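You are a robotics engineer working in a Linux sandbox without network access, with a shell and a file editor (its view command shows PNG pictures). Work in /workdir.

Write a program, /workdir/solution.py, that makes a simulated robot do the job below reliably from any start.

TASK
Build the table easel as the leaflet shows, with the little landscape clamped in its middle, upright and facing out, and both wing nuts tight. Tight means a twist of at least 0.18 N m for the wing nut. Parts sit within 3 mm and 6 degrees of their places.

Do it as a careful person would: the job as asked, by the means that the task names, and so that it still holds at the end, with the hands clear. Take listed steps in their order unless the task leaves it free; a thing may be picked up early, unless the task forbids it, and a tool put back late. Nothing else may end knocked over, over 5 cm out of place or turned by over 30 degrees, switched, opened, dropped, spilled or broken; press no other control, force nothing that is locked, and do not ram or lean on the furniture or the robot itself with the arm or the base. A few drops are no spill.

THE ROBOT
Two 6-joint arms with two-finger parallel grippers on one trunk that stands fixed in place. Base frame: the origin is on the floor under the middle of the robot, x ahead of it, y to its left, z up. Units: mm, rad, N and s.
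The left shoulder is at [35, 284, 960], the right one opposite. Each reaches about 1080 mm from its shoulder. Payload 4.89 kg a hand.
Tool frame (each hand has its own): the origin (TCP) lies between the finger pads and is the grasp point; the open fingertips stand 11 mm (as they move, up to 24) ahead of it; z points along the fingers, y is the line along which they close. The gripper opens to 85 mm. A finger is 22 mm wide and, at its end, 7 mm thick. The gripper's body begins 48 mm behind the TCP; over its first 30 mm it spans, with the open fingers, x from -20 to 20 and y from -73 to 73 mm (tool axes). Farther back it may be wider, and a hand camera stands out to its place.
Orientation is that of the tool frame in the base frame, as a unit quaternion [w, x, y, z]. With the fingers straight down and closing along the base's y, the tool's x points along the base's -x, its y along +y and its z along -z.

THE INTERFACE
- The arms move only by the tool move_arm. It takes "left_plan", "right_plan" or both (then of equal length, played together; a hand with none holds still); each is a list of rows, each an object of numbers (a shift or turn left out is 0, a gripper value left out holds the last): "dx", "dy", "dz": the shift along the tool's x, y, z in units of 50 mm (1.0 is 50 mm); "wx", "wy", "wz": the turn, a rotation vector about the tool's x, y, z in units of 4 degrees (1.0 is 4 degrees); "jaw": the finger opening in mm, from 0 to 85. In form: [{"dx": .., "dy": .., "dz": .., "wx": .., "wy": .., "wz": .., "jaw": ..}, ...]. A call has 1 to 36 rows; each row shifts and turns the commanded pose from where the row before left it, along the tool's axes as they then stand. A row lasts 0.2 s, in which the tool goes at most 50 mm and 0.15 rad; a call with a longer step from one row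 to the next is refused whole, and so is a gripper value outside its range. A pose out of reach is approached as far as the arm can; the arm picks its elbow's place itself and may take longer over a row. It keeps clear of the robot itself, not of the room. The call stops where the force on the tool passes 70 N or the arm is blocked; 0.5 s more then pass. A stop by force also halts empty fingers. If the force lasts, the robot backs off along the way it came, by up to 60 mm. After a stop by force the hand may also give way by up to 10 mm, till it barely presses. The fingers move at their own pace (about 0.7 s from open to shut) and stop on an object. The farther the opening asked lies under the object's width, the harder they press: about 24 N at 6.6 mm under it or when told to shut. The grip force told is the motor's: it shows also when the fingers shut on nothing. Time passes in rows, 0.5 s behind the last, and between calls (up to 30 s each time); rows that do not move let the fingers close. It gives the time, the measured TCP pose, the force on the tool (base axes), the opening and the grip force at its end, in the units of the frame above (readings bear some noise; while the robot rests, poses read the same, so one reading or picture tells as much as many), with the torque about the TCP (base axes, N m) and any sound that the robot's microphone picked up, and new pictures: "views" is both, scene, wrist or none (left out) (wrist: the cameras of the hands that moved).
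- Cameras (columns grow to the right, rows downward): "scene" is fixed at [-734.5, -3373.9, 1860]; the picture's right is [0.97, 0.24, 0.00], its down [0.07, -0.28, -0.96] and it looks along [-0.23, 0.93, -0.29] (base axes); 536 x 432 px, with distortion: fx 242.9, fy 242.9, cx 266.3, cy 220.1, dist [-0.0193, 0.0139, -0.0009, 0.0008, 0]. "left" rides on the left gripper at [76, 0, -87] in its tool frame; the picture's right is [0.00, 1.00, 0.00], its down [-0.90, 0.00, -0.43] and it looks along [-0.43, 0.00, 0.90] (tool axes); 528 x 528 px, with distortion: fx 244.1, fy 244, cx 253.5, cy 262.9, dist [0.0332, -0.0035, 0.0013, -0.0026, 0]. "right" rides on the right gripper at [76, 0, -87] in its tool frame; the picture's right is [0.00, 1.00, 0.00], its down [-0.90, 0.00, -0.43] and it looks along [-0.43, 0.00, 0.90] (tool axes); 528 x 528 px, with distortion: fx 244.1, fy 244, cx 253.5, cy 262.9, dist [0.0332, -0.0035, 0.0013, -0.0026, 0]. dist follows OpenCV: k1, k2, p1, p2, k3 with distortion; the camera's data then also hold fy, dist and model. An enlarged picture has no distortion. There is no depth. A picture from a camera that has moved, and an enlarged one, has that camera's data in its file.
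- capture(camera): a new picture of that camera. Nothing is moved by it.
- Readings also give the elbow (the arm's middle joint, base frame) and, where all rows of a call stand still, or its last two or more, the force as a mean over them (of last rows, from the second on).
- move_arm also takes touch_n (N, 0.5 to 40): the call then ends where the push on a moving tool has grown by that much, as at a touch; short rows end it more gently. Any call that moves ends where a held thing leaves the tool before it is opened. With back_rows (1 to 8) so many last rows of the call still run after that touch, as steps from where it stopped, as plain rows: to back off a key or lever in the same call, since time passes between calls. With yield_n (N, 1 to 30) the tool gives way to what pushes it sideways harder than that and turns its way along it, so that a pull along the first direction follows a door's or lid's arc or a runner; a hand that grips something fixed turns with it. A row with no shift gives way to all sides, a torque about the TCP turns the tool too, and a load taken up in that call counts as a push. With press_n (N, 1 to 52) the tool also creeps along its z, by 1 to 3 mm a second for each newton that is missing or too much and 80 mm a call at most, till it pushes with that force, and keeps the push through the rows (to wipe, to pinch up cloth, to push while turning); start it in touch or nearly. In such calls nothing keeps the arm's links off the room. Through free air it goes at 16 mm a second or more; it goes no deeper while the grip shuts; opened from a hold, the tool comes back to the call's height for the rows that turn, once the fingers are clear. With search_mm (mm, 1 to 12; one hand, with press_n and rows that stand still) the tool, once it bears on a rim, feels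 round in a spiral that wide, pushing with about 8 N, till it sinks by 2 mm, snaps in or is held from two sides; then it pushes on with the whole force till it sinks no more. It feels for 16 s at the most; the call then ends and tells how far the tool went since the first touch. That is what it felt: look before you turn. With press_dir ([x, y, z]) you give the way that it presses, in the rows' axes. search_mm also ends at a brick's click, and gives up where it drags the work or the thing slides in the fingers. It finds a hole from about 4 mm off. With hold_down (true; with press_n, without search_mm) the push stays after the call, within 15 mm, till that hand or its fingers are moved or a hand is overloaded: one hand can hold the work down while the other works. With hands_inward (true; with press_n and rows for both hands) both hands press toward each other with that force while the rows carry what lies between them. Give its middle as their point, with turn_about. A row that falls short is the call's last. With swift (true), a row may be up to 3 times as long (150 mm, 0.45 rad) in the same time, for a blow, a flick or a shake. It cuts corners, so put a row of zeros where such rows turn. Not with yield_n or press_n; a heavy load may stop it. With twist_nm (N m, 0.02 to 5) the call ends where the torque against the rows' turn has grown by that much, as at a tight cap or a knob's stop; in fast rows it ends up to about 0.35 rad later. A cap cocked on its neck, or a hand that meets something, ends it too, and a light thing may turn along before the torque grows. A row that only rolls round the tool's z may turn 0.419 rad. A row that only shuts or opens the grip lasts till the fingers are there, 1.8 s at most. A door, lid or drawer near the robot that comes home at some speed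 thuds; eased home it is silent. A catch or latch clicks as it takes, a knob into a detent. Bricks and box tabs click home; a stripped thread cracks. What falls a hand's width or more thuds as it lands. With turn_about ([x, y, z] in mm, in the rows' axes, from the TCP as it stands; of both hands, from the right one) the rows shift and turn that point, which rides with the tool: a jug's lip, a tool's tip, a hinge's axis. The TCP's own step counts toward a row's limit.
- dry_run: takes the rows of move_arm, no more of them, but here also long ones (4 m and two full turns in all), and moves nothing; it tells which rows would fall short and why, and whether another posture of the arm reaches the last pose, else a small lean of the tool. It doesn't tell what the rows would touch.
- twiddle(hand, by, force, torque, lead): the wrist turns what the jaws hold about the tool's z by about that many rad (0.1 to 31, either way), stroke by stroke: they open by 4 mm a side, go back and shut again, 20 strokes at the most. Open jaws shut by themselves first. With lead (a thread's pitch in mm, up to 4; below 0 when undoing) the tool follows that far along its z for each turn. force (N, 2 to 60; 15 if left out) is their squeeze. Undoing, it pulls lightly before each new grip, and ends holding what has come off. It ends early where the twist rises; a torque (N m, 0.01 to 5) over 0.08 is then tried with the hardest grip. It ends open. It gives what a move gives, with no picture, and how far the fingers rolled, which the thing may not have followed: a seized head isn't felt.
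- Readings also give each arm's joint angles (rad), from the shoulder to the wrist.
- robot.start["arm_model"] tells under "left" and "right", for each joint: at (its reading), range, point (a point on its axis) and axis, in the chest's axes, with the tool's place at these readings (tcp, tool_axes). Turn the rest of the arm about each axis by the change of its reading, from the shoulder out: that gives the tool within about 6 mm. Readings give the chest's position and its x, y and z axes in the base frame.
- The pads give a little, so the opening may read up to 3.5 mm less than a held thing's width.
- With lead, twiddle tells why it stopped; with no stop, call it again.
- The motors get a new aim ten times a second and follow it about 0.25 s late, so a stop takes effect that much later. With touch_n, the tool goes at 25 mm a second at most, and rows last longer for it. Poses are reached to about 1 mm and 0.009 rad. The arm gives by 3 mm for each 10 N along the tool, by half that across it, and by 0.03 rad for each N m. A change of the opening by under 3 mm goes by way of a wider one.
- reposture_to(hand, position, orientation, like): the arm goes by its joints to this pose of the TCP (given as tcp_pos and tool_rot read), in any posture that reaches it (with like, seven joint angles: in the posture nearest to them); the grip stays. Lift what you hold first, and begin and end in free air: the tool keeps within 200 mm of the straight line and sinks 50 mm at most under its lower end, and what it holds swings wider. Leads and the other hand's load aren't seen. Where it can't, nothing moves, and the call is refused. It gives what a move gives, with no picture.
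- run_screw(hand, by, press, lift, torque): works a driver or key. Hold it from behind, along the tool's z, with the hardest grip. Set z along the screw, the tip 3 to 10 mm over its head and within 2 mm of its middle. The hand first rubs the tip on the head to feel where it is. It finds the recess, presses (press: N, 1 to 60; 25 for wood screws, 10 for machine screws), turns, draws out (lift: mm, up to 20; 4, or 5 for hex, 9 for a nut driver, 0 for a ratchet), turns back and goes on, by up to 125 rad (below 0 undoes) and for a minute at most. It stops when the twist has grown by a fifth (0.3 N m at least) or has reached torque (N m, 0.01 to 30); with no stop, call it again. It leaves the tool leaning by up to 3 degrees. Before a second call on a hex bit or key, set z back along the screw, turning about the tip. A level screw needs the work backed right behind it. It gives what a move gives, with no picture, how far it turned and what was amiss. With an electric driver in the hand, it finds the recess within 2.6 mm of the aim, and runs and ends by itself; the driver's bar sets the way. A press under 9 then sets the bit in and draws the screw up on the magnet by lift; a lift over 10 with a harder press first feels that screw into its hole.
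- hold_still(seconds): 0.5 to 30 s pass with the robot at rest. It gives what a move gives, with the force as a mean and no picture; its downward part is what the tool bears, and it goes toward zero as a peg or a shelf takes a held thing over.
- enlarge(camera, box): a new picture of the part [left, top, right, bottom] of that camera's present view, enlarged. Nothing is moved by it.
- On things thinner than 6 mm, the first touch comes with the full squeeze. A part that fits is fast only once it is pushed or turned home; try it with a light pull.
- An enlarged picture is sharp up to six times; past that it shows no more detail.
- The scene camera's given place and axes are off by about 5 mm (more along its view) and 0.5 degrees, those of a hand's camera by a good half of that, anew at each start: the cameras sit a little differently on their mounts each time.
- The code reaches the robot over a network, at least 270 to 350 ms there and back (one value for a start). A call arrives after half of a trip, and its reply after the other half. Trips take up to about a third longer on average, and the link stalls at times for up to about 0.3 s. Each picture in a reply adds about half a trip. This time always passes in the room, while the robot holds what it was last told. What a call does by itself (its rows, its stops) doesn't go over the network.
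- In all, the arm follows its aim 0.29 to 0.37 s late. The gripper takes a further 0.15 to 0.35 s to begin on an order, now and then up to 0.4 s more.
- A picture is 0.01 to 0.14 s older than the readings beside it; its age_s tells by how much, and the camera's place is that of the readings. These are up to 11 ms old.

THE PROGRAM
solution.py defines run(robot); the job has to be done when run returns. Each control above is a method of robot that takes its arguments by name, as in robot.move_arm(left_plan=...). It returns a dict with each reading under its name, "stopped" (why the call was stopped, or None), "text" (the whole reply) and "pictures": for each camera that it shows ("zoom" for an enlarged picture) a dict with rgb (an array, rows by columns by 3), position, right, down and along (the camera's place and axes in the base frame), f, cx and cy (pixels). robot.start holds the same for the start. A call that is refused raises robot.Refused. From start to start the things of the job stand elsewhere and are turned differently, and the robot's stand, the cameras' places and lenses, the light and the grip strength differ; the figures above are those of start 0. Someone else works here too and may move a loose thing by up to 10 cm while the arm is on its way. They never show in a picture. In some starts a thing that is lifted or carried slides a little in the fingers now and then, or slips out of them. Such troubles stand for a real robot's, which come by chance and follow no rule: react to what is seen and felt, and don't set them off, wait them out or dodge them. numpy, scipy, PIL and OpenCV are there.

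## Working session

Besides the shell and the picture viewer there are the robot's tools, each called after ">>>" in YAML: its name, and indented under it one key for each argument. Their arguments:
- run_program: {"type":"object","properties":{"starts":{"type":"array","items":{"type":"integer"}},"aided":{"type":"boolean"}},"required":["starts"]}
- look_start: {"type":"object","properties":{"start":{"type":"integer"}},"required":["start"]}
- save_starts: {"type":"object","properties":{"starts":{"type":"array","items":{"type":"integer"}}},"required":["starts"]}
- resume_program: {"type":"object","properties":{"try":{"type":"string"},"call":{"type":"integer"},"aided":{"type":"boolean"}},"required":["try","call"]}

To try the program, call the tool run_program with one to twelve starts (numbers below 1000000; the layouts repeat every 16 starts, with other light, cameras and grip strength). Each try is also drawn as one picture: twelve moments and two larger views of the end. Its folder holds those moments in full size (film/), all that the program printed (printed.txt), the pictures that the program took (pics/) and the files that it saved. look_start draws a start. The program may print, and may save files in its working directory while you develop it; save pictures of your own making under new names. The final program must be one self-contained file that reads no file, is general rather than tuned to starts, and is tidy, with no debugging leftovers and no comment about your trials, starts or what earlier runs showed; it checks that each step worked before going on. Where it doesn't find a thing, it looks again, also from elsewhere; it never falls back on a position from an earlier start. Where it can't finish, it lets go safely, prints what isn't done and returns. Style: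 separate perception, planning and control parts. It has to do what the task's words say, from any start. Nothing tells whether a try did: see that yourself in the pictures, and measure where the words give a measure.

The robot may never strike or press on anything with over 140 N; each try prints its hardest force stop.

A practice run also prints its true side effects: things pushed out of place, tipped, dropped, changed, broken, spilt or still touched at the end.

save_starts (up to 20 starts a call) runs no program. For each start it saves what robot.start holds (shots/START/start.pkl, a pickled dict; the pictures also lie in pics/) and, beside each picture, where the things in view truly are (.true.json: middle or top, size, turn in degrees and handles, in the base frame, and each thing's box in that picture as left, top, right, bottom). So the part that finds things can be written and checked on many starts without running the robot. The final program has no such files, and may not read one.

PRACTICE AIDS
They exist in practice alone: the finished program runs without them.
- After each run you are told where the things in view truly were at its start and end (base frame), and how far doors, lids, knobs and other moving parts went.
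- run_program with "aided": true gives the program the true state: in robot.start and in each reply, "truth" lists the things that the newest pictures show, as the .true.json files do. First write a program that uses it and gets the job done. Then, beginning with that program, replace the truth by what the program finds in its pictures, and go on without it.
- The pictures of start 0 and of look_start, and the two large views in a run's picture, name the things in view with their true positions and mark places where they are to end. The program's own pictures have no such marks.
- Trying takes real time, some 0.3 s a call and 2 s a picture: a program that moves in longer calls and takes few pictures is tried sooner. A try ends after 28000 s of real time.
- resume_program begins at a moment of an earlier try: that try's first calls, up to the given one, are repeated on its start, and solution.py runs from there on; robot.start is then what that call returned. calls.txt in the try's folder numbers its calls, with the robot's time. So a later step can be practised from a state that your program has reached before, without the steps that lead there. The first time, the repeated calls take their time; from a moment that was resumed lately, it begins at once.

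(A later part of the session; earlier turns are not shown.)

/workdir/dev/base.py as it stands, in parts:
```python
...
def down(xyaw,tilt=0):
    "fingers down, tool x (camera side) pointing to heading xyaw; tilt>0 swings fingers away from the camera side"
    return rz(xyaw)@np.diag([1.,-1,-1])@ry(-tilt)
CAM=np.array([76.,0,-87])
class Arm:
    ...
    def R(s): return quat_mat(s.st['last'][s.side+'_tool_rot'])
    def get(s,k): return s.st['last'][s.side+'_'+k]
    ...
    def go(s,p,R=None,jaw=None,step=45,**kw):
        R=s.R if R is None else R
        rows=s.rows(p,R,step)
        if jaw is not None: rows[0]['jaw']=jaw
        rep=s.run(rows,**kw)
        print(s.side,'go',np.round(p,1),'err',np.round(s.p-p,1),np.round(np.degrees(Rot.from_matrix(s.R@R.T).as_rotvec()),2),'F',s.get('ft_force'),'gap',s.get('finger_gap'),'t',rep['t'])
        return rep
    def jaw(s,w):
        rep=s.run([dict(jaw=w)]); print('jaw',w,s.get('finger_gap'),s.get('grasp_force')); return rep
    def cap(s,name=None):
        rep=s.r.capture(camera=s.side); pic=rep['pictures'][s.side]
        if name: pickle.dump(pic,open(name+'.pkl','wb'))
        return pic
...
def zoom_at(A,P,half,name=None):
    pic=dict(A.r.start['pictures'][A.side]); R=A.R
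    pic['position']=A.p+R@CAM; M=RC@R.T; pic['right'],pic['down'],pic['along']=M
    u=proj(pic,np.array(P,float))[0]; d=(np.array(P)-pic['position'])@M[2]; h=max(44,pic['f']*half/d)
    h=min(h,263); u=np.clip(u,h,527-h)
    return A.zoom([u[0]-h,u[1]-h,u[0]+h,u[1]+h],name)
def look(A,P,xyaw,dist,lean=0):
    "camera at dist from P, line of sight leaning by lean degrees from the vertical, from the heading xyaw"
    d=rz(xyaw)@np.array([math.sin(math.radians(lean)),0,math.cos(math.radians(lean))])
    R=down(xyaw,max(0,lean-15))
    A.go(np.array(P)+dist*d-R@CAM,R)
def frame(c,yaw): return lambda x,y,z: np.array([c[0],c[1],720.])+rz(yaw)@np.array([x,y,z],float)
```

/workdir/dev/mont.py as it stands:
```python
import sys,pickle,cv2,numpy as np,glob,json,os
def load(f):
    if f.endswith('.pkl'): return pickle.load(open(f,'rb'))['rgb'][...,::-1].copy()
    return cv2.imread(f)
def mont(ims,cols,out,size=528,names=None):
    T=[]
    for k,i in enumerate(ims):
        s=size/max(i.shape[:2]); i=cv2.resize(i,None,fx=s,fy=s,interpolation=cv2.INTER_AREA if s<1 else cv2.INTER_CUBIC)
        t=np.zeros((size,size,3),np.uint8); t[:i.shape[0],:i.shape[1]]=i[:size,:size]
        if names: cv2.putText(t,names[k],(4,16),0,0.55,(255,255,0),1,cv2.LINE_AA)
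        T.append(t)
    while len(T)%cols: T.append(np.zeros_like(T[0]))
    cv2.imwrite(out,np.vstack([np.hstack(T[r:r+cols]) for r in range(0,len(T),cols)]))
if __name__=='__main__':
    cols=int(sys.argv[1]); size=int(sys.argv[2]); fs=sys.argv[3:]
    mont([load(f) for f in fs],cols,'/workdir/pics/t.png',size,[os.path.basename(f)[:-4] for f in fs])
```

View /workdir/pics/t2.png

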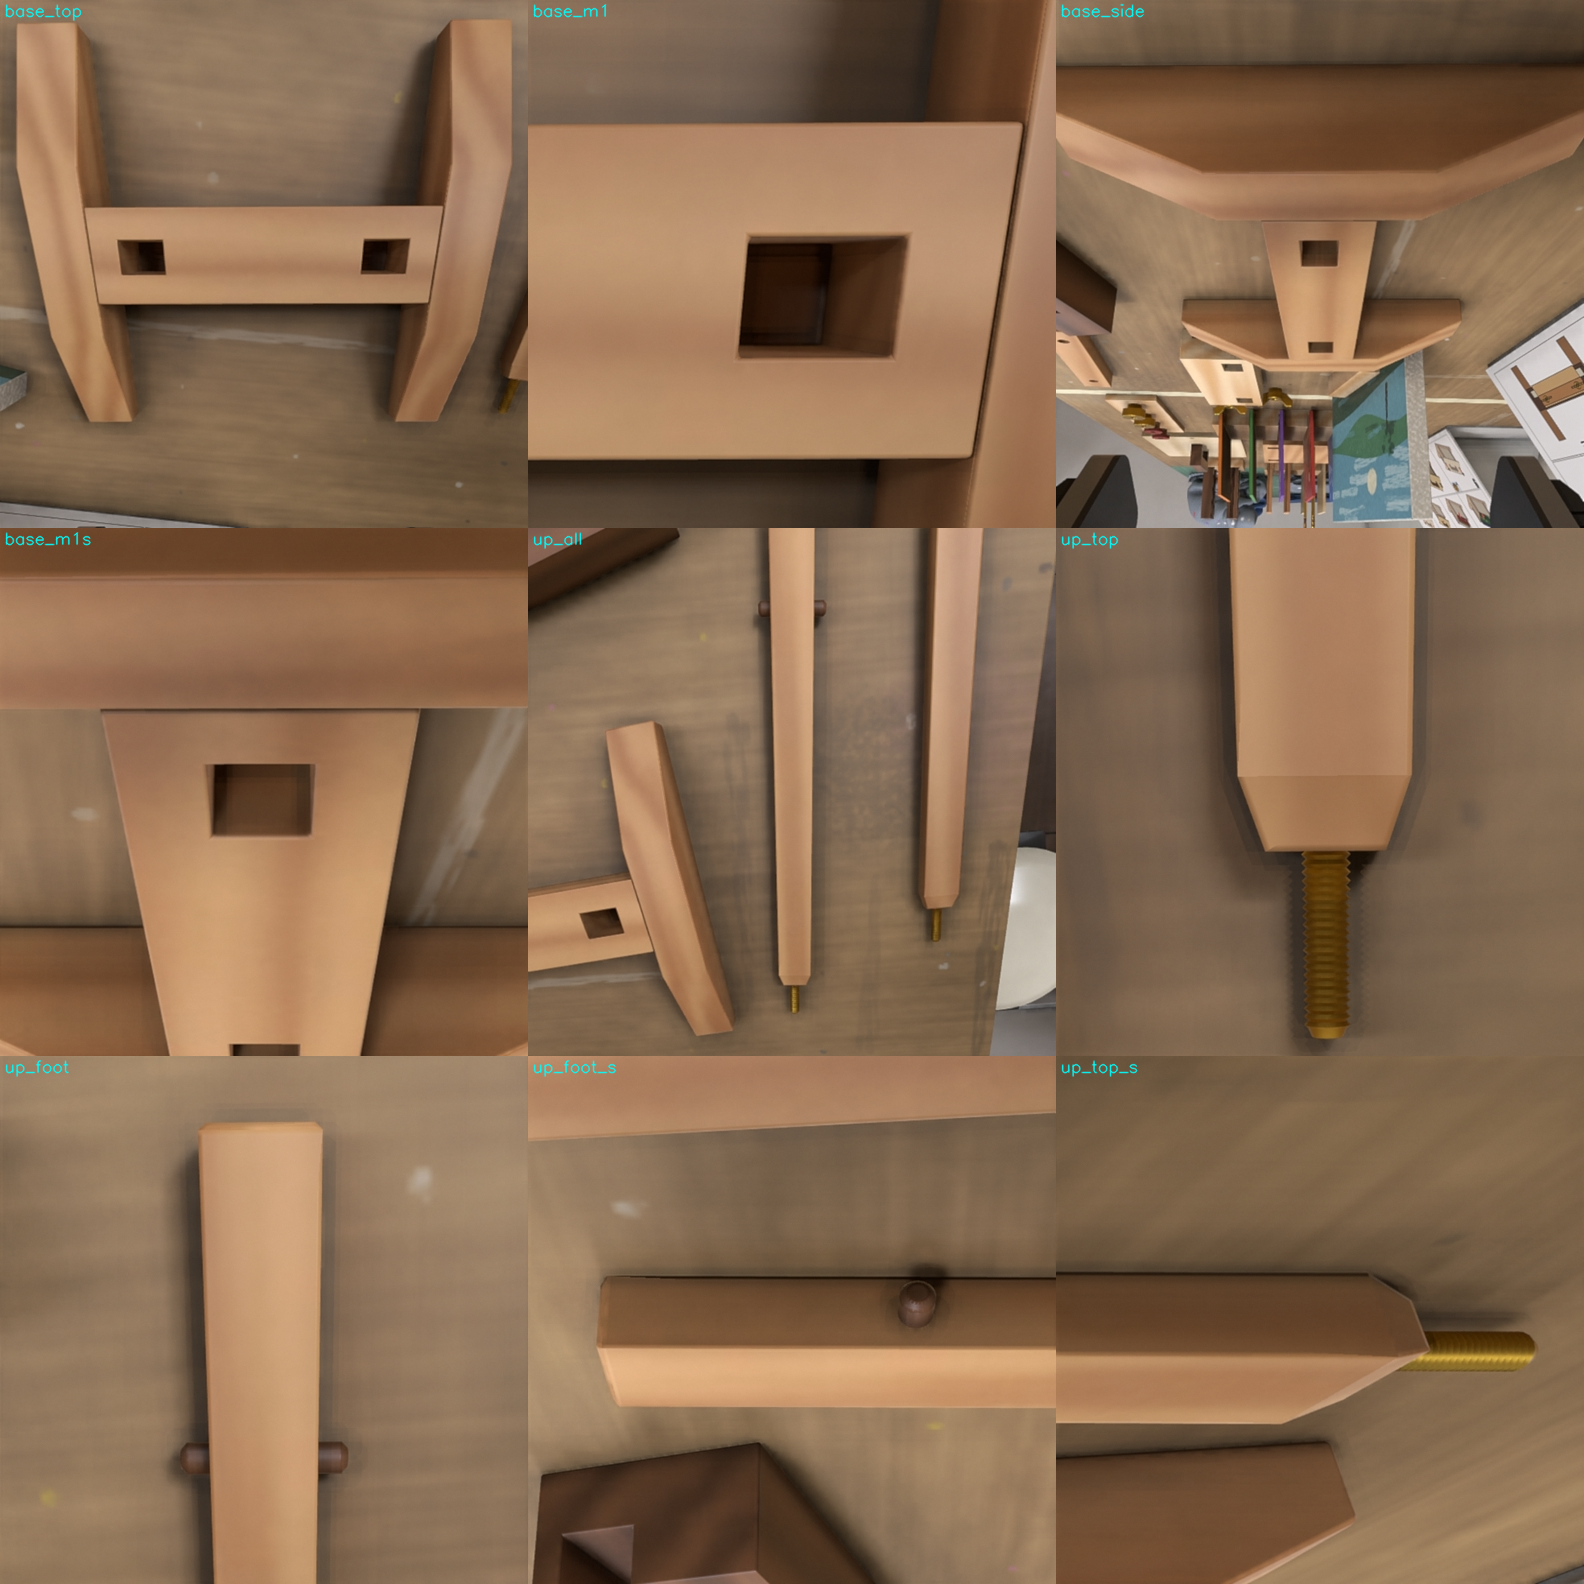

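View /workdir/pics/t.png

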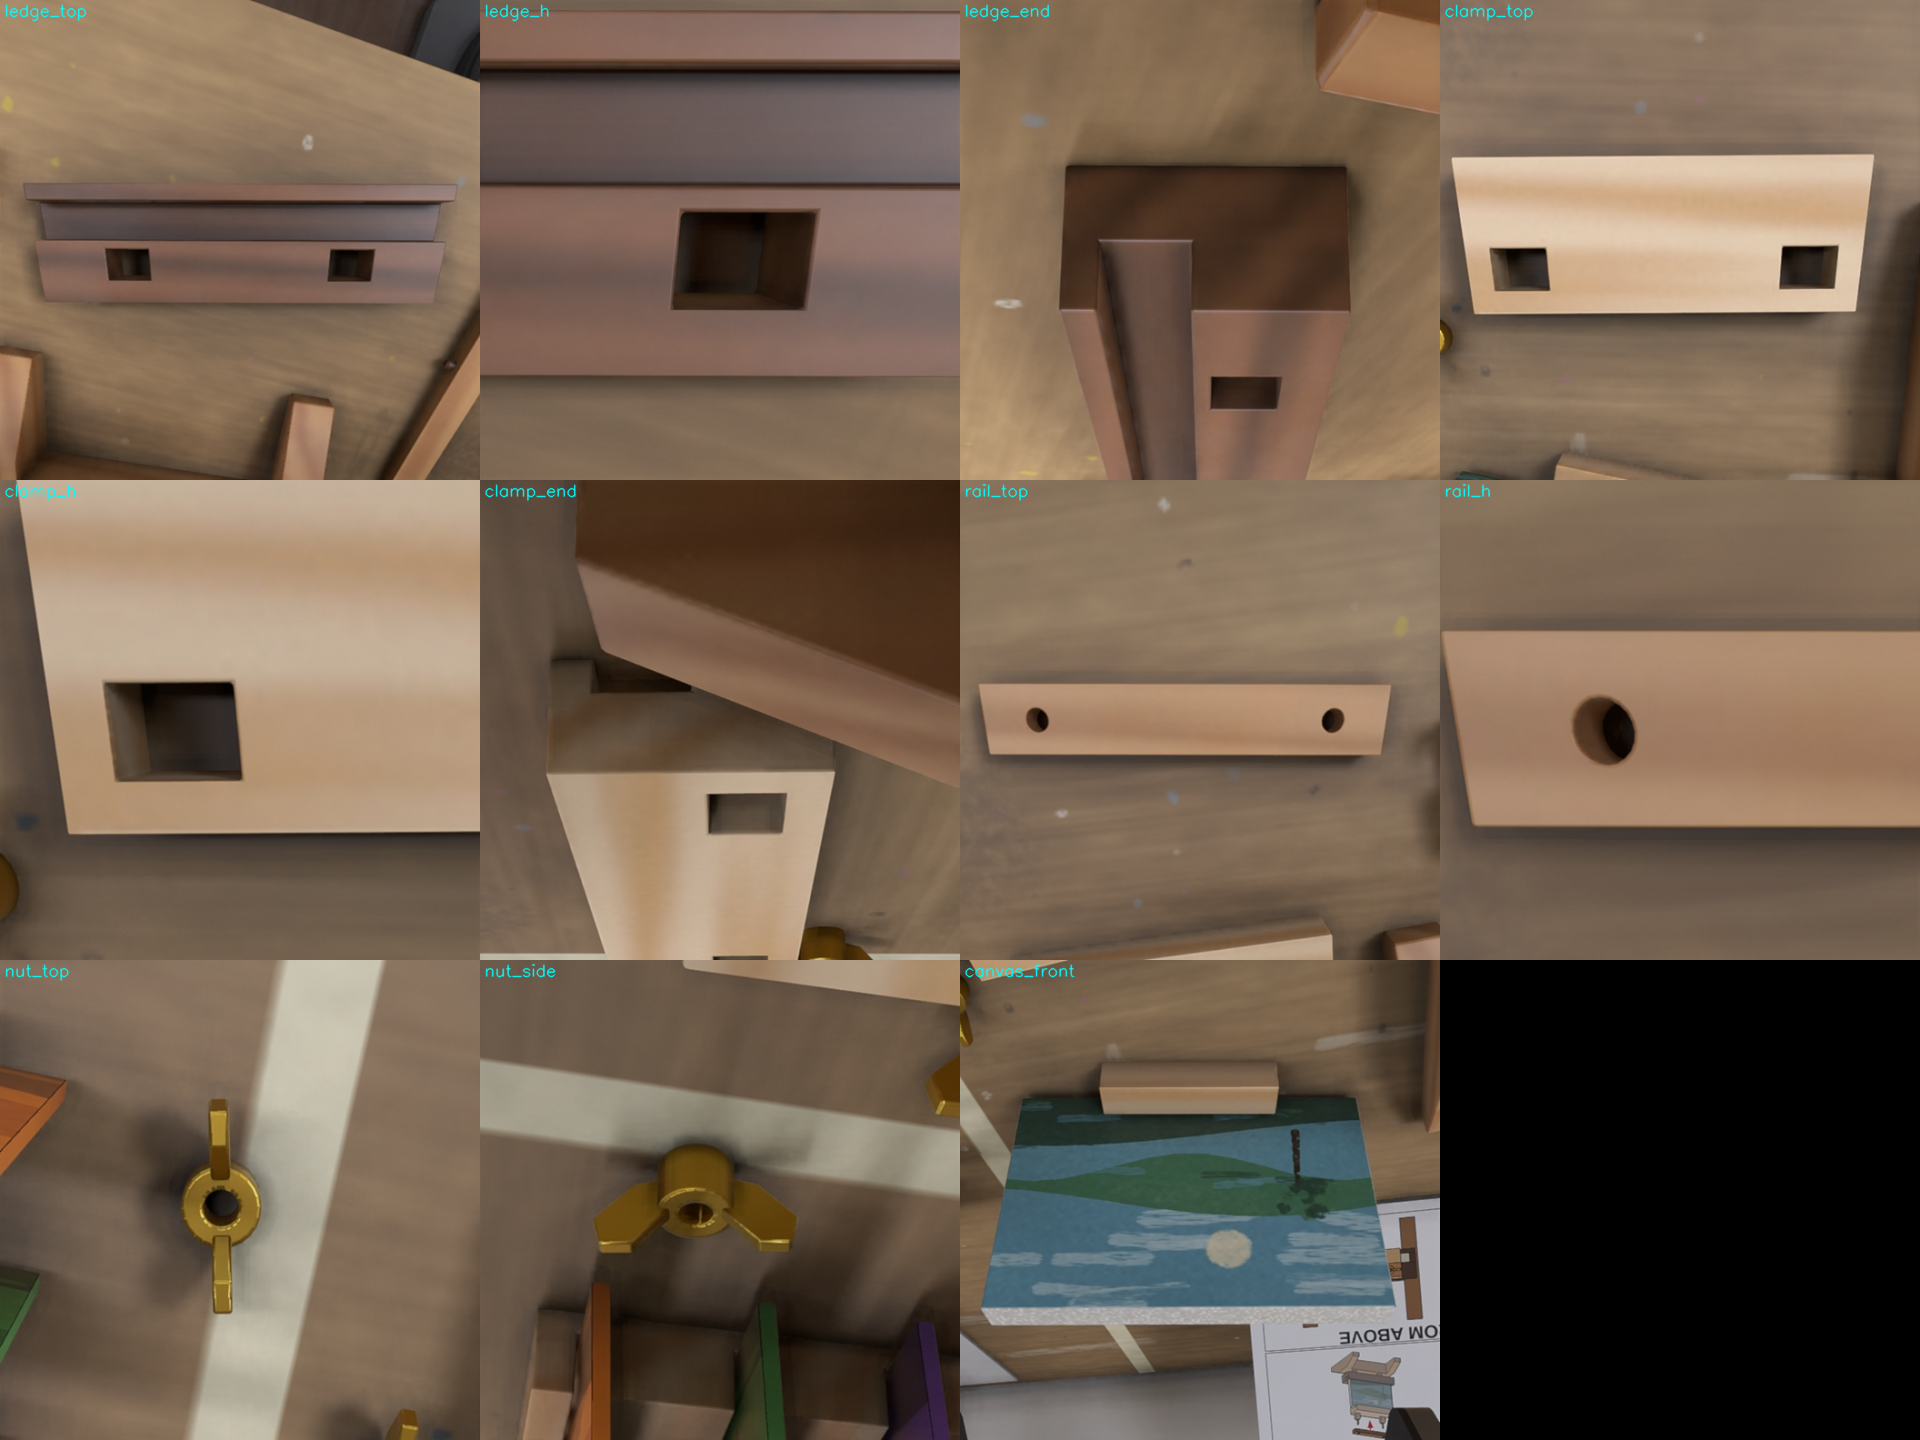

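```bash
cd /workdir; cat > dev/e3.py <<'E'
def run(robot):
    st={'last':robot.start}
    L=Arm(robot,'left',st); Rr=Arm(robot,'right',st)
    pickle.dump(robot.enlarge(camera='scene',box=[360,155,470,265])['pictures']['zoom'],open('scene.pkl','wb'))
    # does the command persist?
    p0=L.p
    for k,d in enumerate([2,0,0,-0.5,-0.5,-0.5,-0.5,0.3,0.3,0.3,1,1,-1,-1,20,-20,0]):
        L.run([dict(dx=d/50)]); print('dx',d,np.round(L.p-p0,2),L.get('tool_rot'),L.get('joint angles'))
    for k,d in enumerate([2,0,-0.5,-0.5,-0.5,-0.5,0.3,0.3,0.3,1,1,-1,-1,20,-20,0]):
        L.run([dict(dz=d/50)]); print('dz',d,np.round(L.p-p0,2),L.get('tool_rot'))
    T=np.array([560,-20,930.]); R=down(-135)
    for i in range(4): L.go(T,R)
    rep=robot.hold_still(seconds=1); print(rep['text'])
    # look at the left hand with the right camera
    L.go([520,0,1000],down(180))
    cam=np.array([480,-330,1150.]); R=down(-90,64.5)
    Rr.go(cam-R@CAM,R); Rr.cap('h0'); zoom_at(Rr,L.p+[-30,0,110],150,'h1')
    L.go([520,0,1000],down(-90)); zoom_at(Rr,L.p+[0,0,110],150,'h2')
    L.jaw(16); zoom_at(Rr,L.p+[0,0,110],150,'h3'); print(L.p)
    L.jaw(53); zoom_at(Rr,L.p+[0,0,50],90,'h4')
E
cat dev/base.py dev/e3.py > solution.py
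```

```text
(no output)
```

>>> run_program:
  starts: [0]

```text
start 0: the program ran to its end; ended at 63 s after 49 calls; force stops 0; side effects: none; picture: runs/005_start0/film.png
truly, at the start (base frame, mm): easel base middle [694.0, 40.0, 741.0], turned -40.0 degrees; easel upright middle [537.0, 112.0, 727.0], turned -49.0 degrees; easel upright middle [448.0, 138.0, 727.0], turned -44.0 degrees; dark easel ledge middle [562.0, -71.0, 735.0], turned -30.0 degrees; little landscape middle [897.0, -72.0, 791.0], turned -56.0 degrees; pale easel clamp middle [802.0, -156.0, 732.0], turned -43.0 degrees; head rail middle [703.0, -225.0, 727.0], turned -51.0 degrees; wing nut middle [898.0, -264.0, 729.0], turned 57.0 degrees; wing nut middle [902.0, -197.0, 729.0], turned 46.0 degrees; brass thumb nut middle [829.0, -349.0, 735.0], turned -45.0 degrees; brass thumb nut middle [866.0, -387.0, 735.0], turned -45.0 degrees; leaflet middle [886.0, 231.0, 853.0], turned -47.0 degrees; fittings board middle [885.0, -406.0, 728.0], turned -45.0 degrees; fibre washer middle [903.0, -424.0, 739.0], turned -45.0 degrees; orange oil study middle [965.0, -348.0, 776.0], turned -45.0 degrees; fibre washer middle [938.0, -459.0, 739.0], turned -45.0 degrees
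truly, at the end (base frame, mm): easel base middle [694.0, 40.0, 741.0], turned -40.0 degrees; easel upright middle [537.0, 112.0, 727.0], turned -49.0 degrees; easel upright middle [448.0, 138.0, 727.0], turned -44.0 degrees; dark easel ledge middle [562.0, -71.0, 735.0], turned -30.0 degrees; little landscape middle [897.0, -72.0, 791.0], turned -56.0 degrees; pale easel clamp middle [802.0, -156.0, 732.0], turned -43.0 degrees; head rail middle [703.0, -225.0, 727.0], turned -51.0 degrees; wing nut middle [898.0, -264.0, 729.0], turned 57.0 degrees; wing nut middle [902.0, -197.0, 729.0], turned 46.0 degrees
1.525, 1.74, 1.571, 0.183]
dx -20 [-1.6  0.4 -0.4] [0.0, 0.0, 1.0, 0.0] [0.18, 0.257, 0.0, 1.468, 1.724, 1.571, 0.18]
dx 0 [-1.4  0.8 -0.4] [0.001, 0.0, 1.0, 0.0] [0.18, 0.257, 0.0, 1.47, 1.726, 1.571, 0.178]
dz 2 [-1.2  0.8 -2.4] [0.0, 0.0, 1.0, 0.0]
dz 0 [-1.2  0.8 -2.3] [0.001, 0.0, 1.0, 0.0]
dz -0.5 [-1.1 -0.2 -1.4] [0.001, 0.0, 1.0, 0.0]
dz -0.5 [-1.1 -0.2 -1.4] [0.001, 0.0, 1.0, 0.0]
dz -0.5 [-1.1 -0.2 -0.5] [0.001, 0.0, 1.0, 0.0]
dz -0.5 [-1.1 -0.2 -0.5] [0.001, 0.0, 1.0, 0.0]
dz 0.3 [-1.1 -0.2 -0.5] [0.001, 0.0, 1.0, 0.0]
dz 0.3 [-1.1 -0.2 -0.5] [0.001, 0.0, 1.0, 0.0]
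dz 0.3 [-1.1 -0.2 -0.5] [0.001, 0.0, 1.0, 0.0]
dz 1 [-1.  -0.2 -1.6] [0.0, 0.0, 1.0, 0.0]
dz 1 [-1.  -0.4 -2.4] [0.001, 0.0, 1.0, 0.0]
dz -1 [-0.9 -1.  -1.6] [0.001, 0.0, 1.0, 0.0]
dz -1 [-1.4 -0.4 -1. ] [0.001, 0.0, 1.0, 0.0]
dz 20 [ -0.9  -0.7 -20.2] [0.001, 0.0, 1.0, 0.0]
dz -20 [ 0.2 -1.1 -1.6] [0.001, 0.0, 1.0, 0.0]
dz 0 [ 0.2 -1.1 -1.7] [0.001, 0.0, 1.0, 0.0]
left go [560. -20. 930.] err [-3.5  1.8 -0.2] [ 0.09 -0.21  0.18] F [0.5, 0.1, -0.6] gap 85.4 t 42.0
left go [560. -20. 930.] err [0.3 0.3 0.1] [-0.19  0.17 -0.33] F [0.4, 0.2, 0.0] gap 85.4 t 43.2
left go [560. -20. 930.] err [ 0.5 -0.8  0.2] [0.34 0.39 0.18] F [-1.2, -0.4, -0.5] gap 85.4 t 44.4
left go [560. -20. 930.] err [0.3 0.2 0.5] [-0.02 -0.26  0.18] F [0.7, 0.5, -0.7] gap 85.4 t 45.6
t: 47.4
left_tcp_pos: [560.4, -20.0, 930.4]
left_tool_rot: [0.002, -0.384, 0.923, -0.001]
left_ft_force: [0.0, -0.6, -0.1]
left_mean force: [0.04, 0.07, -0.07]
left_ft_torque: [-0.01, -0.02, 0.01]
left_finger_gap: 85.4
left_grasp_force: 0.0
left_joint angles: [0.518, 0.48, 0.0, 1.525, 2.009, 1.571, 1.307]
left_elbow: [228.4, 317.2, 1333.5]
right_tcp_pos: [617.3, -355.2, 1003.4]
right_tool_rot: [0.0, 0.0, 1.0, 0.0]
right_ft_force: [0.4, 0.8, -0.6]
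right_mean force: [-0.1, -0.17, 0.06]
right_ft_torque: [0.02, 0.0, -0.02]
right_finger_gap: 85.3
right_grasp_force: 0.1
right_joint angles: [-0.126, 0.18, 0.0, 1.737, 1.916, 1.571, -0.126]
right_elbow: [136.6, -422.0, 1378.5]
chest position: [-0.1, 0.2, 960.1]
chest axes: [[1.0, 0.0, 0.0], [0.0, 1.0, 0.0], [0.0, 0.0, 1.0]]
left go [ 520    0 1000] err [ 0.6  0.3 -0.2] [-0.34  0.11 -0.46] F [-0.4, 0.6, -0.2] gap 85.4 t 49.5
right go [ 480.  -218.8 1181.1] err [ 0.4 -1.   0.5] [-0.15 -0.16 -0.2 ] F [-0.2, 0.1, -0.3] gap 85.3 t 53.3
left go [ 520    0 1000] err [0.1 0.3 0. ] [ 0.08 -0.08  0.08] F [0.0, -0.4, -0.8] gap 85.4 t 57.6
jaw 16 15.6 0.0
[5.2010e+02 3.0000e-01 1.0001e+03]
jaw 53 53.6 0.0
```

```bash
cd /workdir/runs/005_start0; head -17 printed.txt; python3 ../../dev/mont.py 3 600 scene.pkl h0.pkl h1.pkl h2.pkl h3.pkl h4.pkl
```

```text
dx 2 [-1.7 -0.5 -0.3] [0.001, 0.0, 1.0, 0.0] [0.182, 0.257, 0.0, 1.468, 1.726, 1.571, 0.182]
dx 0 [-1.7 -0.5 -0.3] [0.001, 0.0, 1.0, 0.0] [0.182, 0.257, 0.0, 1.468, 1.726, 1.571, 0.182]
dx 0 [-1.7 -0.5 -0.3] [0.001, 0.0, 1.0, 0.0] [0.182, 0.257, 0.0, 1.468, 1.726, 1.571, 0.182]
dx -0.5 [-1.7 -0.5 -0.3] [0.001, 0.0, 1.0, 0.0] [0.182, 0.257, 0.0, 1.468, 1.726, 1.571, 0.182]
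dx -0.5 [-0.7  0.   0.8] [0.001, 0.0, 1.0, 0.0] [0.18, 0.258, 0.0, 1.464, 1.723, 1.571, 0.18]
dx -0.5 [-0.5 -1.1  0.9] [0.001, 0.0, 1.0, 0.0] [0.182, 0.26, 0.0, 1.463, 1.723, 1.571, 0.182]
dx -0.5 [ 0.6 -1.   0.6] [0.001, 0.0, 1.0, 0.0] [0.182, 0.262, 0.0, 1.459, 1.723, 1.571, 0.182]
dx 0.3 [ 0.6 -1.   0.6] [0.001, 0.0, 1.0, 0.0] [0.182, 0.262, 0.0, 1.459, 1.723, 1.571, 0.182]
dx 0.3 [ 0.6 -1.   0.6] [0.001, 0.0, 1.0, 0.0] [0.182, 0.262, 0.0, 1.459, 1.723, 1.571, 0.182]
dx 0.3 [-0.7 -0.2 -0.3] [0.0, 0.0, 1.0, 0.0] [0.18, 0.258, 0.0, 1.466, 1.726, 1.571, 0.18]
dx 1 [-1.7 -0.4 -0.3] [0.001, 0.0, 1.0, 0.0] [0.182, 0.257, 0.0, 1.47, 1.726, 1.571, 0.182]
dx 1 [-2.6  0.4 -0.3] [0.001, 0.0, 1.0, 0.0] [0.18, 0.255, 0.0, 1.473, 1.728, 1.571, 0.18]
dx -1 [-2.6  0.3 -0.4] [0.001, 0.0, 1.0, 0.0] [0.182, 0.255, 0.0, 1.471, 1.728, 1.571, 0.18]
dx -1 [-1.5  0.3 -0.6] [0.0, 0.0, 1.0, 0.0] [0.18, 0.257, 0.0, 1.47, 1.726, 1.571, 0.18]
dx 20 [-21.1   1.7  -0.4] [0.001, 0.0, 1.0, 0.0] [0.183, 0.211, 0.0, 1.525, 1.74, 1.571, 0.183]
dx -20 [-1.6  0.4 -0.4] [0.0, 0.0, 1.0, 0.0] [0.18, 0.257, 0.0, 1.468, 1.724, 1.571, 0.18]
dx 0 [-1.4  0.8 -0.4] [0.001, 0.0, 1.0, 0.0] [0.18, 0.257, 0.0, 1.47, 1.726, 1.571, 0.178]
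```

View /workdir/pics/t.png

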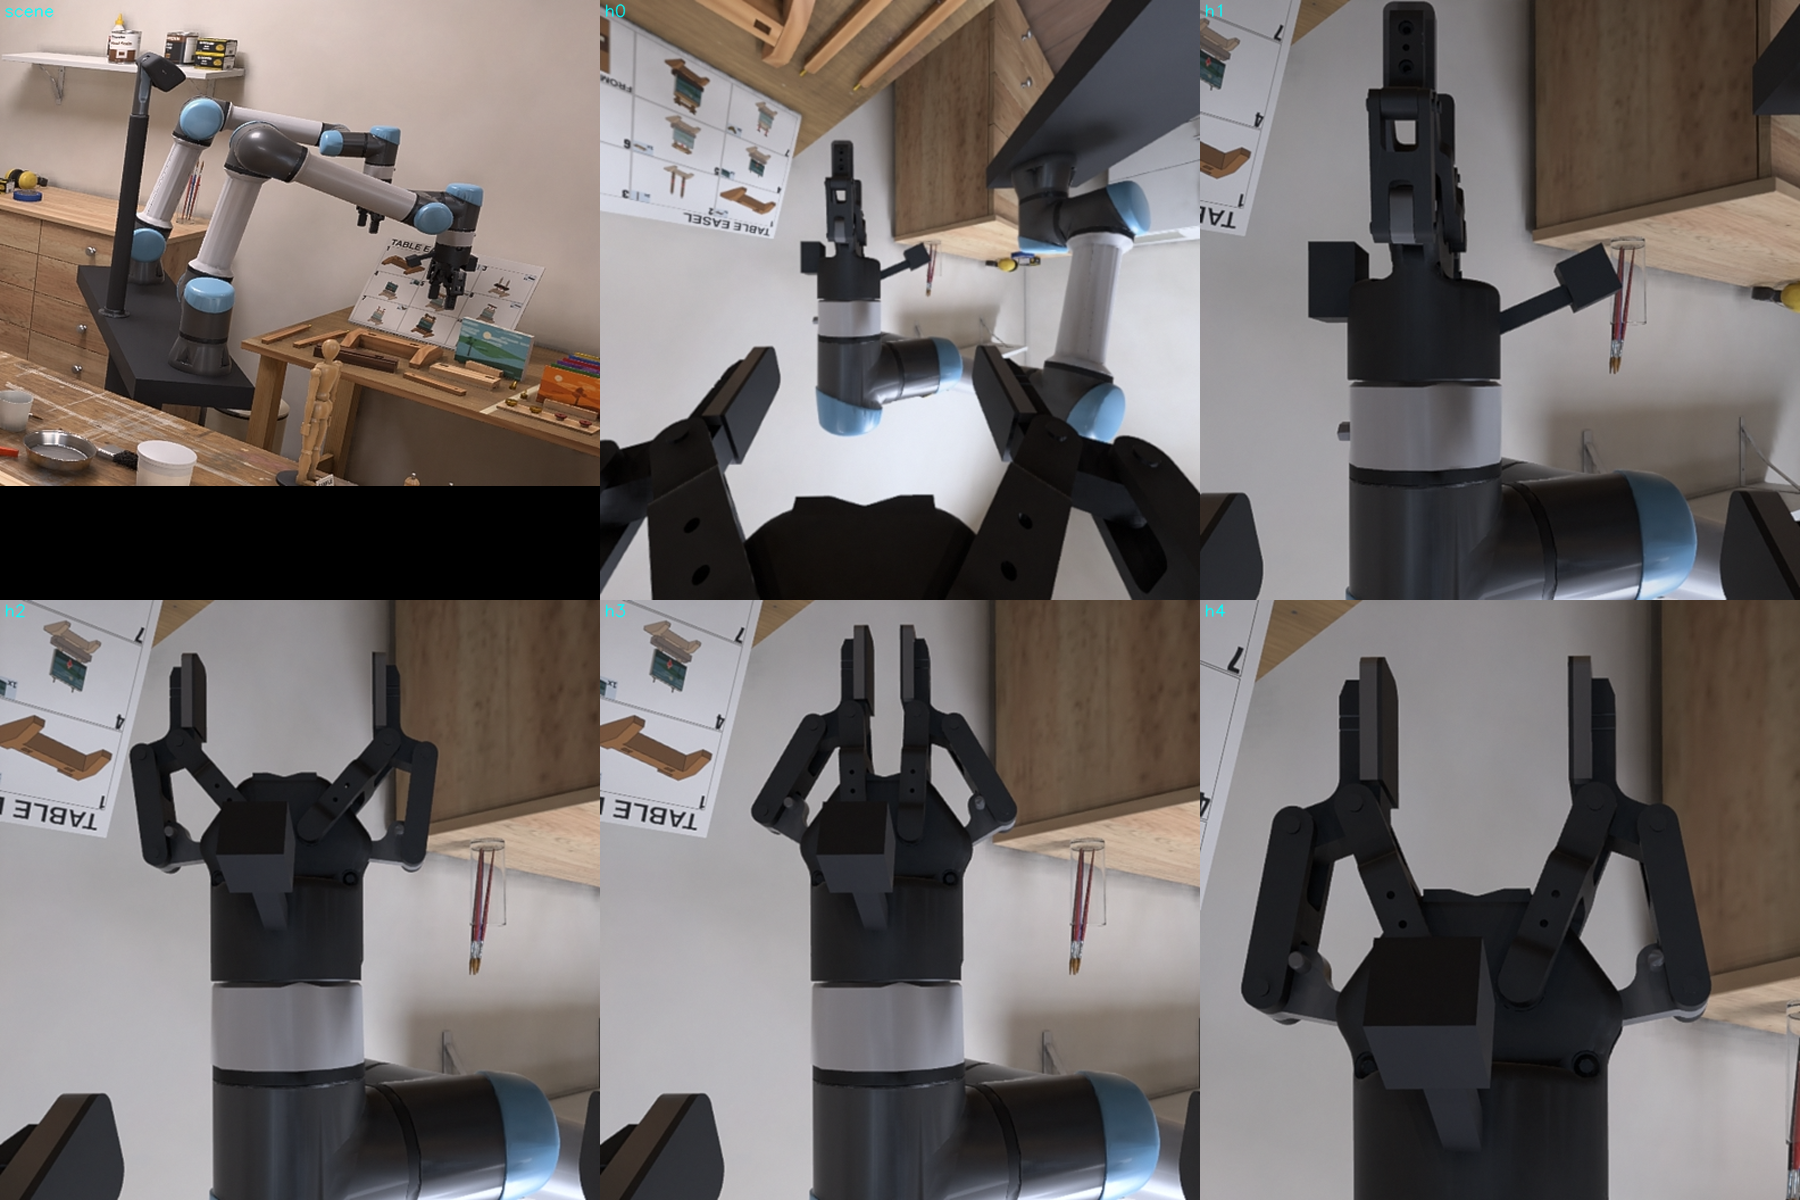

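```bash
cd /workdir; cat > dev/kin0.py <<'E'
class Kin:
    def __init__(s,side):
        s.s=1. if side=='right' else -1.; s.B=np.array([60,-420*s.s,960.])
    def fk(s,q):
        psi=s.s*q[0]; u=np.array([math.cos(psi),math.sin(psi),0]); n=np.array([-u[1],u[0],0]); z=np.array([0,0,1.])
        a=q[1]+q[2]; phi=a-q[3]
        W1=s.B+425*(math.sin(q[1])*u+math.cos(q[1])*z)+392*(math.sin(a)*u+math.cos(a)*z)
        d=math.cos(phi)*u-math.sin(phi)*z; t0=-z*math.cos(phi)-u*math.sin(phi)
        t=t0*math.sin(q[4])+s.s*n*math.cos(q[4])
        x=-d*math.cos(q[5])+np.cross(t,-d)*math.sin(s.s*q[5])
        return W1+s.s*134*n+100*d+242*t,np.c_[x,np.cross(t,x),t]
    def ik(s,p,R):
        t=R[:,2]; W=p-242*t-s.B; r=math.hypot(W[0],W[1]); z=np.array([0,0,1.])
        psi=math.atan2(W[1],W[0])-math.asin(s.s*134/r); u=np.array([math.cos(psi),math.sin(psi),0]); n=np.array([-u[1],u[0],0])
        q5=math.acos(s.s*n@t); t0=(t-s.s*n*math.cos(q5))/math.sin(q5); phi=math.atan2(-t0@u,-t0@z)
        d=math.cos(phi)*u-math.sin(phi)*z; W1=W-100*d; a,b=W1@u,W1[2]
        c=(a*a+b*b-425**2-392**2)/(2*425*392)
        if abs(c)>1: return None
        q3=math.acos(c); q2=math.atan2(a,b)-math.atan2(392*math.sin(q3),425+392*c)
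        q6=s.s*math.atan2(R[:,0]@np.cross(t,-d),-R[:,0]@d)
        return np.array([s.s*psi,q2,q3,q2+q3-phi,q5,q6])
class TArm(Arm):
    "keeps track of the commanded pose"
    def __init__(s,*a):
        super().__init__(*a); s.cp=s.p; s.cR=s.R; s.k=Kin(s.side)
    def go(s,p,R=None,jaw=None,step=45,quiet=False,**kw):
        R=s.cR if R is None else R; p=np.array(p,float)
        q0=s.k.ik(s.cp,s.cR); q1=s.k.ik(p,R)
        rows=[]
        if np.abs(q1-q0).max()>0.5:
            n=int(np.abs(q1-q0).max()/0.1)+1; a,A=s.cp,s.cR
            for i in range(1,n+1):
                b,Bm=s.k.fk(q0+(q1-q0)*i/n); rows+=s.rows(b,Bm,step,p0=a,R0=A); a,A=b,Bm
        else: rows=s.rows(p,R,step,p0=s.cp,R0=s.cR)
        if jaw is not None: rows[0]['jaw']=jaw
        rep=s.run(rows,**kw); s.cp,s.cR=p,R
        if rep['stopped']: s.cp,s.cR=s.p,s.R
        q=np.delete(s.get('joint angles'),2)
        print(s.side[0],np.round(p),'err',np.round(s.p-p,1),np.round(np.degrees(Rot.from_matrix(s.R@R.T).as_rotvec()),2),'dq',np.round(1000*(q-q1),1),'mv',np.sign(q1-q0).astype(int),'fk',np.round(s.k.fk(q)[0]-s.p,1))
        return rep
E
cat > dev/e4.py <<'E'
def run(robot):
    st={'last':robot.start}
    L=TArm(robot,'left',st); Rr=TArm(robot,'right',st)
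    B=frame((694,40),-40); U=frame((537,112),-49); D=frame((562,-71),-30)
    Rr.go([500,-500,1100],down(180))
    for i,(yaw,dist,lean) in enumerate([(-130,260,0),(-220,260,0),(-310,260,0),(-50,260,0),(-130,330,45),(-220,300,45),(-175,200,30),(-90,380,30)]):
        look(L,B(0,0,30),yaw,dist,lean); zoom_at(L,B(0,0,30),125,'B%d'%i)
        if i in (0,1,4): zoom_at(L,B(-55,0,42),25,'Bm%d'%i); zoom_at(L,B(55,0,42),25,'Bn%d'%i)
    for i,(yaw,dist,lean) in enumerate([(-49,260,0),(-229,260,0),(-229,300,50),(-139,330,30)]):
        look(L,U(0,0,7),yaw,dist,lean); zoom_at(L,U(0,0,7),150,'U%d'%i)
        if i<3: zoom_at(L,U(0,-100,7),45,'Uf%d'%i); zoom_at(L,U(0,110,7),35,'Ut%d'%i)
    for i,(yaw,dist,lean) in enumerate([(-120,220,0),(-210,260,45),(-300,260,30)]):
        look(L,D(0,0,20),yaw,dist,lean); zoom_at(L,D(0,0,20),115,'D%d'%i)
    rng=np.random.default_rng(0); p=L.cp; R=down(-150); L.go(p,R)
    for i in range(14): L.go(p+rng.normal(size=3)*3,R)
    L.go([500,300,1050],down(180))
    C=frame((802,-156),-43); H=frame((703,-225),-51); N=frame((898,-264),57); K=frame((897,-72),-56)
    for i,(yaw,dist,lean) in enumerate([(-133,260,0),(-223,260,0),(-60,260,10),(-133,300,50),(-200,300,50)]):
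        look(Rr,C(0,0,12),yaw,dist,lean); zoom_at(Rr,C(0,0,12),90,'C%d'%i); zoom_at(Rr,H(0,0,7),90,'H%d'%i)
        if i!=2: zoom_at(Rr,N(0,0,10),30,'N%d'%i); zoom_at(Rr,K(0,0,70),125,'K%d'%i)
    look(Rr,C(70,0,12),-75,230,50); zoom_at(Rr,C(70,0,12),40,'Ce')
E
cat dev/base.py dev/kin0.py dev/e4.py > solution.py
```

```text
(no output)
```

>>> run_program:
  starts: [0]

```text
start 0: the program ran to its end; ended at 147 s after 85 calls; force stops 0; side effects: none; picture: runs/006_start0/film.png
truly, at the start (base frame, mm): easel base middle [694.0, 40.0, 741.0], turned -40.0 degrees; easel upright middle [537.0, 112.0, 727.0], turned -49.0 degrees; easel upright middle [448.0, 138.0, 727.0], turned -44.0 degrees; dark easel ledge middle [562.0, -71.0, 735.0], turned -30.0 degrees; little landscape middle [897.0, -72.0, 791.0], turned -56.0 degrees; pale easel clamp middle [802.0, -156.0, 732.0], turned -43.0 degrees; head rail middle [703.0, -225.0, 727.0], turned -51.0 degrees; wing nut middle [898.0, -264.0, 729.0], turned 57.0 degrees; wing nut middle [902.0, -197.0, 729.0], turned 46.0 degrees; brass thumb nut middle [829.0, -349.0, 735.0], turned -45.0 degrees; brass thumb nut middle [866.0, -387.0, 735.0], turned -45.0 degrees; leaflet middle [886.0, 231.0, 853.0], turned -47.0 degrees; fittings board middle [885.0, -406.0, 728.0], turned -45.0 degrees; fibre washer middle [903.0, -424.0, 739.0], turned -45.0 degrees; orange oil study middle [965.0, -348.0, 776.0], turned -45.0 degrees; fibre washer middle [938.0, -459.0, 739.0], turned -45.0 degrees
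truly, at the end (base frame, mm): easel base middle [694.0, 40.0, 741.0], turned -40.0 degrees; easel upright middle [537.0, 112.0, 727.0], turned -49.0 degrees; easel upright middle [448.0, 138.0, 727.0], turned -44.0 degrees; dark easel ledge middle [562.0, -71.0, 735.0], turned -30.0 degrees; little landscape middle [897.0, -72.0, 791.0], turned -56.0 degrees; pale easel clamp middle [802.0, -156.0, 732.0], turned -43.0 degrees; head rail middle [703.0, -225.0, 727.0], turned -51.0 degrees; wing nut middle [898.0, -264.0, 729.0], turned 57.0 degrees; wing nut middle [902.0, -197.0, 729.0], turned 46.0 degrees; orange oil study middle [965.0, -348.0, 776.0], turned -45.0 degrees; brass thumb nut middle [829.0, -349.0, 735.0], turned -45.0 degrees; green oil study middle [990.0, -322.0, 776.0], turned -45.0 degrees; brass thumb nut middle [866.0, -387.0, 735.0], turned -45.0 degrees; purple oil study middle [1015.0, -297.0, 776.0], turned -45.0 degrees; red oil study middle [1041.0, -272.0, 776.0], turned -45.0 degrees; fittings board middle [885.0, -406.0, 728.0], turned -45.0 degrees
1 -0.3 -0.3]
l [575. -43. 901.] err [-0.9 -0.3 -0.4] [ 0.11  0.03 -0.34] dq [ 1.2  1.6 -0.3 -1.7  0.2 -3.4] mv [ 1 -1  1 -1  0  1] fk [ 0.1 -0.  -0.7]
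l [572. -42. 897.] err [-1.2 -0.6 -0.5] [ 0.11  0.03 -0.34] dq [ 2.3  0.3  0.2 -0.5  0.2 -3.3] mv [ 1 -1  1  1  0  1] fk [-0.1 -0.5  0.1]
l [577. -43. 900.] err [-1.4  0.3 -1.3] [ 0.11  0.03 -0.34] dq [ 1.7 -0.7  4.2  0.5  0.2 -3.9] mv [-1  1 -1 -1  0 -1] fk [-0.7 -0.3 -0.1]
l [580. -38. 900.] err [-1.5 -0.3 -1. ] [ 0.11  0.03 -0.2 ] dq [ 1.3  0.2  2.7 -1.1  0.2 -2.3] mv [-1 -1  1 -1  0 -1] fk [-0.3  0.4 -0.4]
l [583. -43. 902.] err [-2.2 -0.3 -0.3] [ 0.11  0.03 -0.34] dq [ 1.9 -2.3  3.2 -0.1  0.2 -3.7] mv [ 1  1 -1 -1  0  1] fk [ 0.3 -0.   0.4]
l [582. -41. 899.] err [-1.3 -0.7 -0.1] [ 0.11  0.03 -0.2 ] dq [ 1.7 -0.2  1.4 -1.9  0.2 -2.9] mv [-1 -1  1  1  0 -1] fk [-0.3  0.3 -0.6]
l [576. -43. 901.] err [-2.  -0.8 -0.5] [ 0.11  0.03 -0.34] dq [ 2.6 -0.7  1.9  0.1  0.2 -2. ] mv [ 1 -1  1 -1  0  1] fk [ 0.2 -0.1  0.1]
l [576. -42. 900.] err [-1.4 -1.1 -0.1] [ 0.11  0.03 -0.34] dq [ 3.3  1.6 -1.9 -2.3  0.2 -1.3] mv [-1 -1  1  1  0 -1] fk [ 0.  -0.7 -0.3]
l [581. -41. 902.] err [-1.4 -0.2 -0.5] [ 0.11  0.03 -0.2 ] dq [ 1.4 -1.5  2.2 -0.3  0.2 -3.2] mv [-1  1 -1 -1  0 -1] fk [-0.  -0.1  0.5]
l [577. -42. 903.] err [-1.6 -0.3 -0.5] [ 0.11  0.03 -0.34] dq [ 1.4 -0.8  3.5 -0.3  0.2 -2.2] mv [ 1 -1  1  1  0  1] fk [-0.3  0.4 -0.6]
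l [584. -45. 905.] err [-1.1 -0.1 -1.4] [ 0.11  0.03 -0.34] dq [ 2.   0.1  2.4  0.5  0.2 -3.6] mv [-1  1 -1 -1  0 -1] fk [-0.5 -0.4  0.4]
l [ 500.  300. 1050.] err [-1.5 -0.9 -0.8] [ 0.11 -0.11 -0.23] dq [ 2.  -2.8  4.9  4.1  2.2  1. ] mv [-1 -1  1 -1  0 -1] fk [0.3 0.5 0.1]
r [ 854. -100.  905.] err [-0.8 -0.5  0.7] [-0.2   0.16  0.18] dq [-0.5 -1.2 -1.7 -7.9  3.2 -2.2] mv [ 1  1 -1  1  0 -1] fk [-0.2 -1.   0.4]
r [ 858. -208.  905.] err [0.9 0.2 0.6] [ 0.11 -0.04  0.18] dq [-0.9  0.6 -4.  -1.4 -1.8 -2.4] mv [-1 -1  1  1  0  1] fk [ 0.1 -0.4  0.7]
r [ 787. -129.  901.] err [0.5 0.4 0.2] [0.   0.   0.16] dq [ 0.5  1.4 -2.6 -1.2  0.2 -2.1] mv [ 1 -1  1  1  0 -1] fk [-0.1  0.  -0.2]
r [ 722. -242.  897.] err [ 0.2  0.3 -0.4] [-0.11 -0.34  0.01] dq [ 1.4  1.2  2.3  8.6  4.1 -1.3] mv [-1 -1  1  1 -1  1] fk [-0.1 -0.4 -0.3]
r [ 691. -116.  897.] err [0.7 0.1 0.5] [0.14 0.13 0.11] dq [-2.4 -1.4 -2.6 -5.  -5.1 -1.6] mv [ 1  1 -1  1  1  1] fk [ 0.2 -0.3  0.3]
r [ 870. -266.  852.] err [-1.1  0.3 -0.1] [ 0.11  0.05 -0.25] dq [-1.  -3.4  8.6  5.5 -2.4  1.7] mv [-1  1 -1 -1 -1 -1] fk [ 0.1 -0.4 -0.3]
```

```bash
cd /workdir/runs/006_start0; head -19 printed.txt; python3 ../../dev/mont.py 6 320 B?.pkl U?.pkl D?.pkl C?.pkl Ce.pkl N?.pkl K?.pkl H0.pkl
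```

```text
r [ 500. -500. 1100.] err [ 2.4 -0.4 -0.2] [ 0.11 -0.23  0.  ] dq [ 1.2  4.9 -3.4  3.5 -3.8  1.2] mv [-1 -1  1 -1  0 -1] fk [0.3 0.6 0.1]
l [743.  98. 923.] err [ 0.3 -0.2  0.8] [-0.1   0.21  0.16] dq [ 0.1  0.8 -5.  -6.2 -3.8 -0.6] mv [ 1  1 -1  1 -1  1] fk [-0.3 -0.8  0.4]
l [752.  -9. 923.] err [-1.1 -0.1 -0.3] [ 0.12  0.32 -0.13] dq [-0.3  0.2 -0.6 -5.4  0.2 -2.2] mv [ 1  1 -1 -1  0 -1] fk [ 0.2  0.9 -0.1]
l [645. -18. 923.] err [-0.6  0.4 -0.4] [-0.01 -0.26  0.05] dq [ 0.5 -3.5  6.2  7.7  0.2  2.5] mv [ 1 -1  1  1  0 -1] fk [ 0.1 -0.5  0.8]
l [645.  98. 923.] err [-0.7 -0.3  1.1] [-0.1   0.05  0.1 ] dq [-0.7 -3.1  0.9 -0.2 -1.8  1.3] mv [-1 -1  1  1  0  1] fk [0.6 0.4 0.5]
l [614. -55. 946.] err [ 1.1  0.2 -0.5] [0.17 0.01 0.14] dq [-1.7  2.3 -3.9 -3.9  1.6  3.8] mv [ 1  1 -1 -1  1 -1] fk [0.3 0.7 0.4]
l [615. 106. 925.] err [-0.6  1.   0.4] [ 0.02  0.15 -0.08] dq [-2.  -2.4  3.1 -2.1 -1.6 -2.9] mv [-1 -1  1  1 -1 -1] fk [-0.4  0.1 -0.7]
l [690.  40. 859.] err [-1.1  0.6  0.4] [0.01 0.04 0.21] dq [ 0.5 -2.4  2.8 -0.   0.6  2.4] mv [ 1  1 -1 -1  1  1] fk [ 0.1 -0.3  0.1]
l [ 694.  -54. 1015.] err [-0.3  0.3  0.4] [ 0.11  0.   -0.  ] dq [ 0.5 -0.  -0.3 -1.3  1.4  1.3] mv [ 1  1 -1 -1  1  1] fk [-0.  -0.2 -0.2]
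l [487. 169. 900.] err [-1.4  0.   1.8] [ 0.06 -0.15 -0.18] dq [ 1.3 -6.2  3.  -3.1  0.2 -2. ] mv [-1 -1  1  1 -1  1] fk [-0.7 -0.1 -0.4]
l [587.  55. 900.] err [-1.8 -1.1  0.7] [ 0.05  0.1  -0.03] dq [ 2.2 -2.   0.8 -2.2  0.2  2.4] mv [ 1  1 -1 -1  0 -1] fk [ 0.3  0.3 -0. ]
l [460. 201. 892.] err [-0.3  0.3  0.1] [-0.01  0.09  0.04] dq [-0.9 -4.  -1.  -5.6  0.8 -0.8] mv [-1 -1  1  1 -1 -1] fk [0.4 0.2 0.7]
l [485.  67. 948.] err [-2.5 -0.2 -0.4] [ 0.02  0.05 -0.03] dq [ 2.8 -3.9  6.6  1.7 -1.   2. ] mv [ 1  1 -1 -1  1  1] fk [-0.6  0.1 -0.3]
l [600.  -5. 873.] err [ 0.  -0.2  0.2] [-0.07  0.36 -0.1 ] dq [-1.8  1.2 -4.7 -7.6 -3.8 -3. ] mv [-1  1 -1 -1 -1  1] fk [0.5 0.3 0.3]
l [497. -34. 887.] err [-1.8 -0.2 -1.1] [-0.05  0.13 -0.14] dq [ 1.5 -0.7  4.4  1.6 -2.7  1.1] mv [ 1 -1  1  1  1 -1] fk [-0.7 -0.  -0.2]
l [579. -41. 901.] err [-1.7 -0.5 -1. ] [0.27 0.29 0.01] dq [ 1.9  1.7 -1.2 -4.1  1.1  2.3] mv [-1  1 -1 -1 -1 -1] fk [ 0.4 -0.  -0.1]
l [579. -41. 901.] err [-1.6 -0.1 -0.7] [ 0.11  0.03 -0.2 ] dq [ 1.4 -0.9  4.2  0.3  0.2 -2.2] mv [ 1  1 -1 -1  1  1] fk [-0.4  0.3 -0.6]
l [579. -42. 903.] err [-0.8  0.3 -0.8] [ 0.11  0.03 -0.2 ] dq [-0.8 -1.1  2.3 -0.8  0.2 -4.4] mv [ 1 -1 -1 -1  0  1] fk [0.3 0.7 0.4]
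l [579. -43. 902.] err [-1.4 -0.3 -0.7] [ 0.11  0.03 -0.34] dq [ 1.6 -0.6  3.1 -1.5  0.2 -4. ] mv [ 1  1 -1  1  0  1] fk [-0.7  0.3 -0.5]
```

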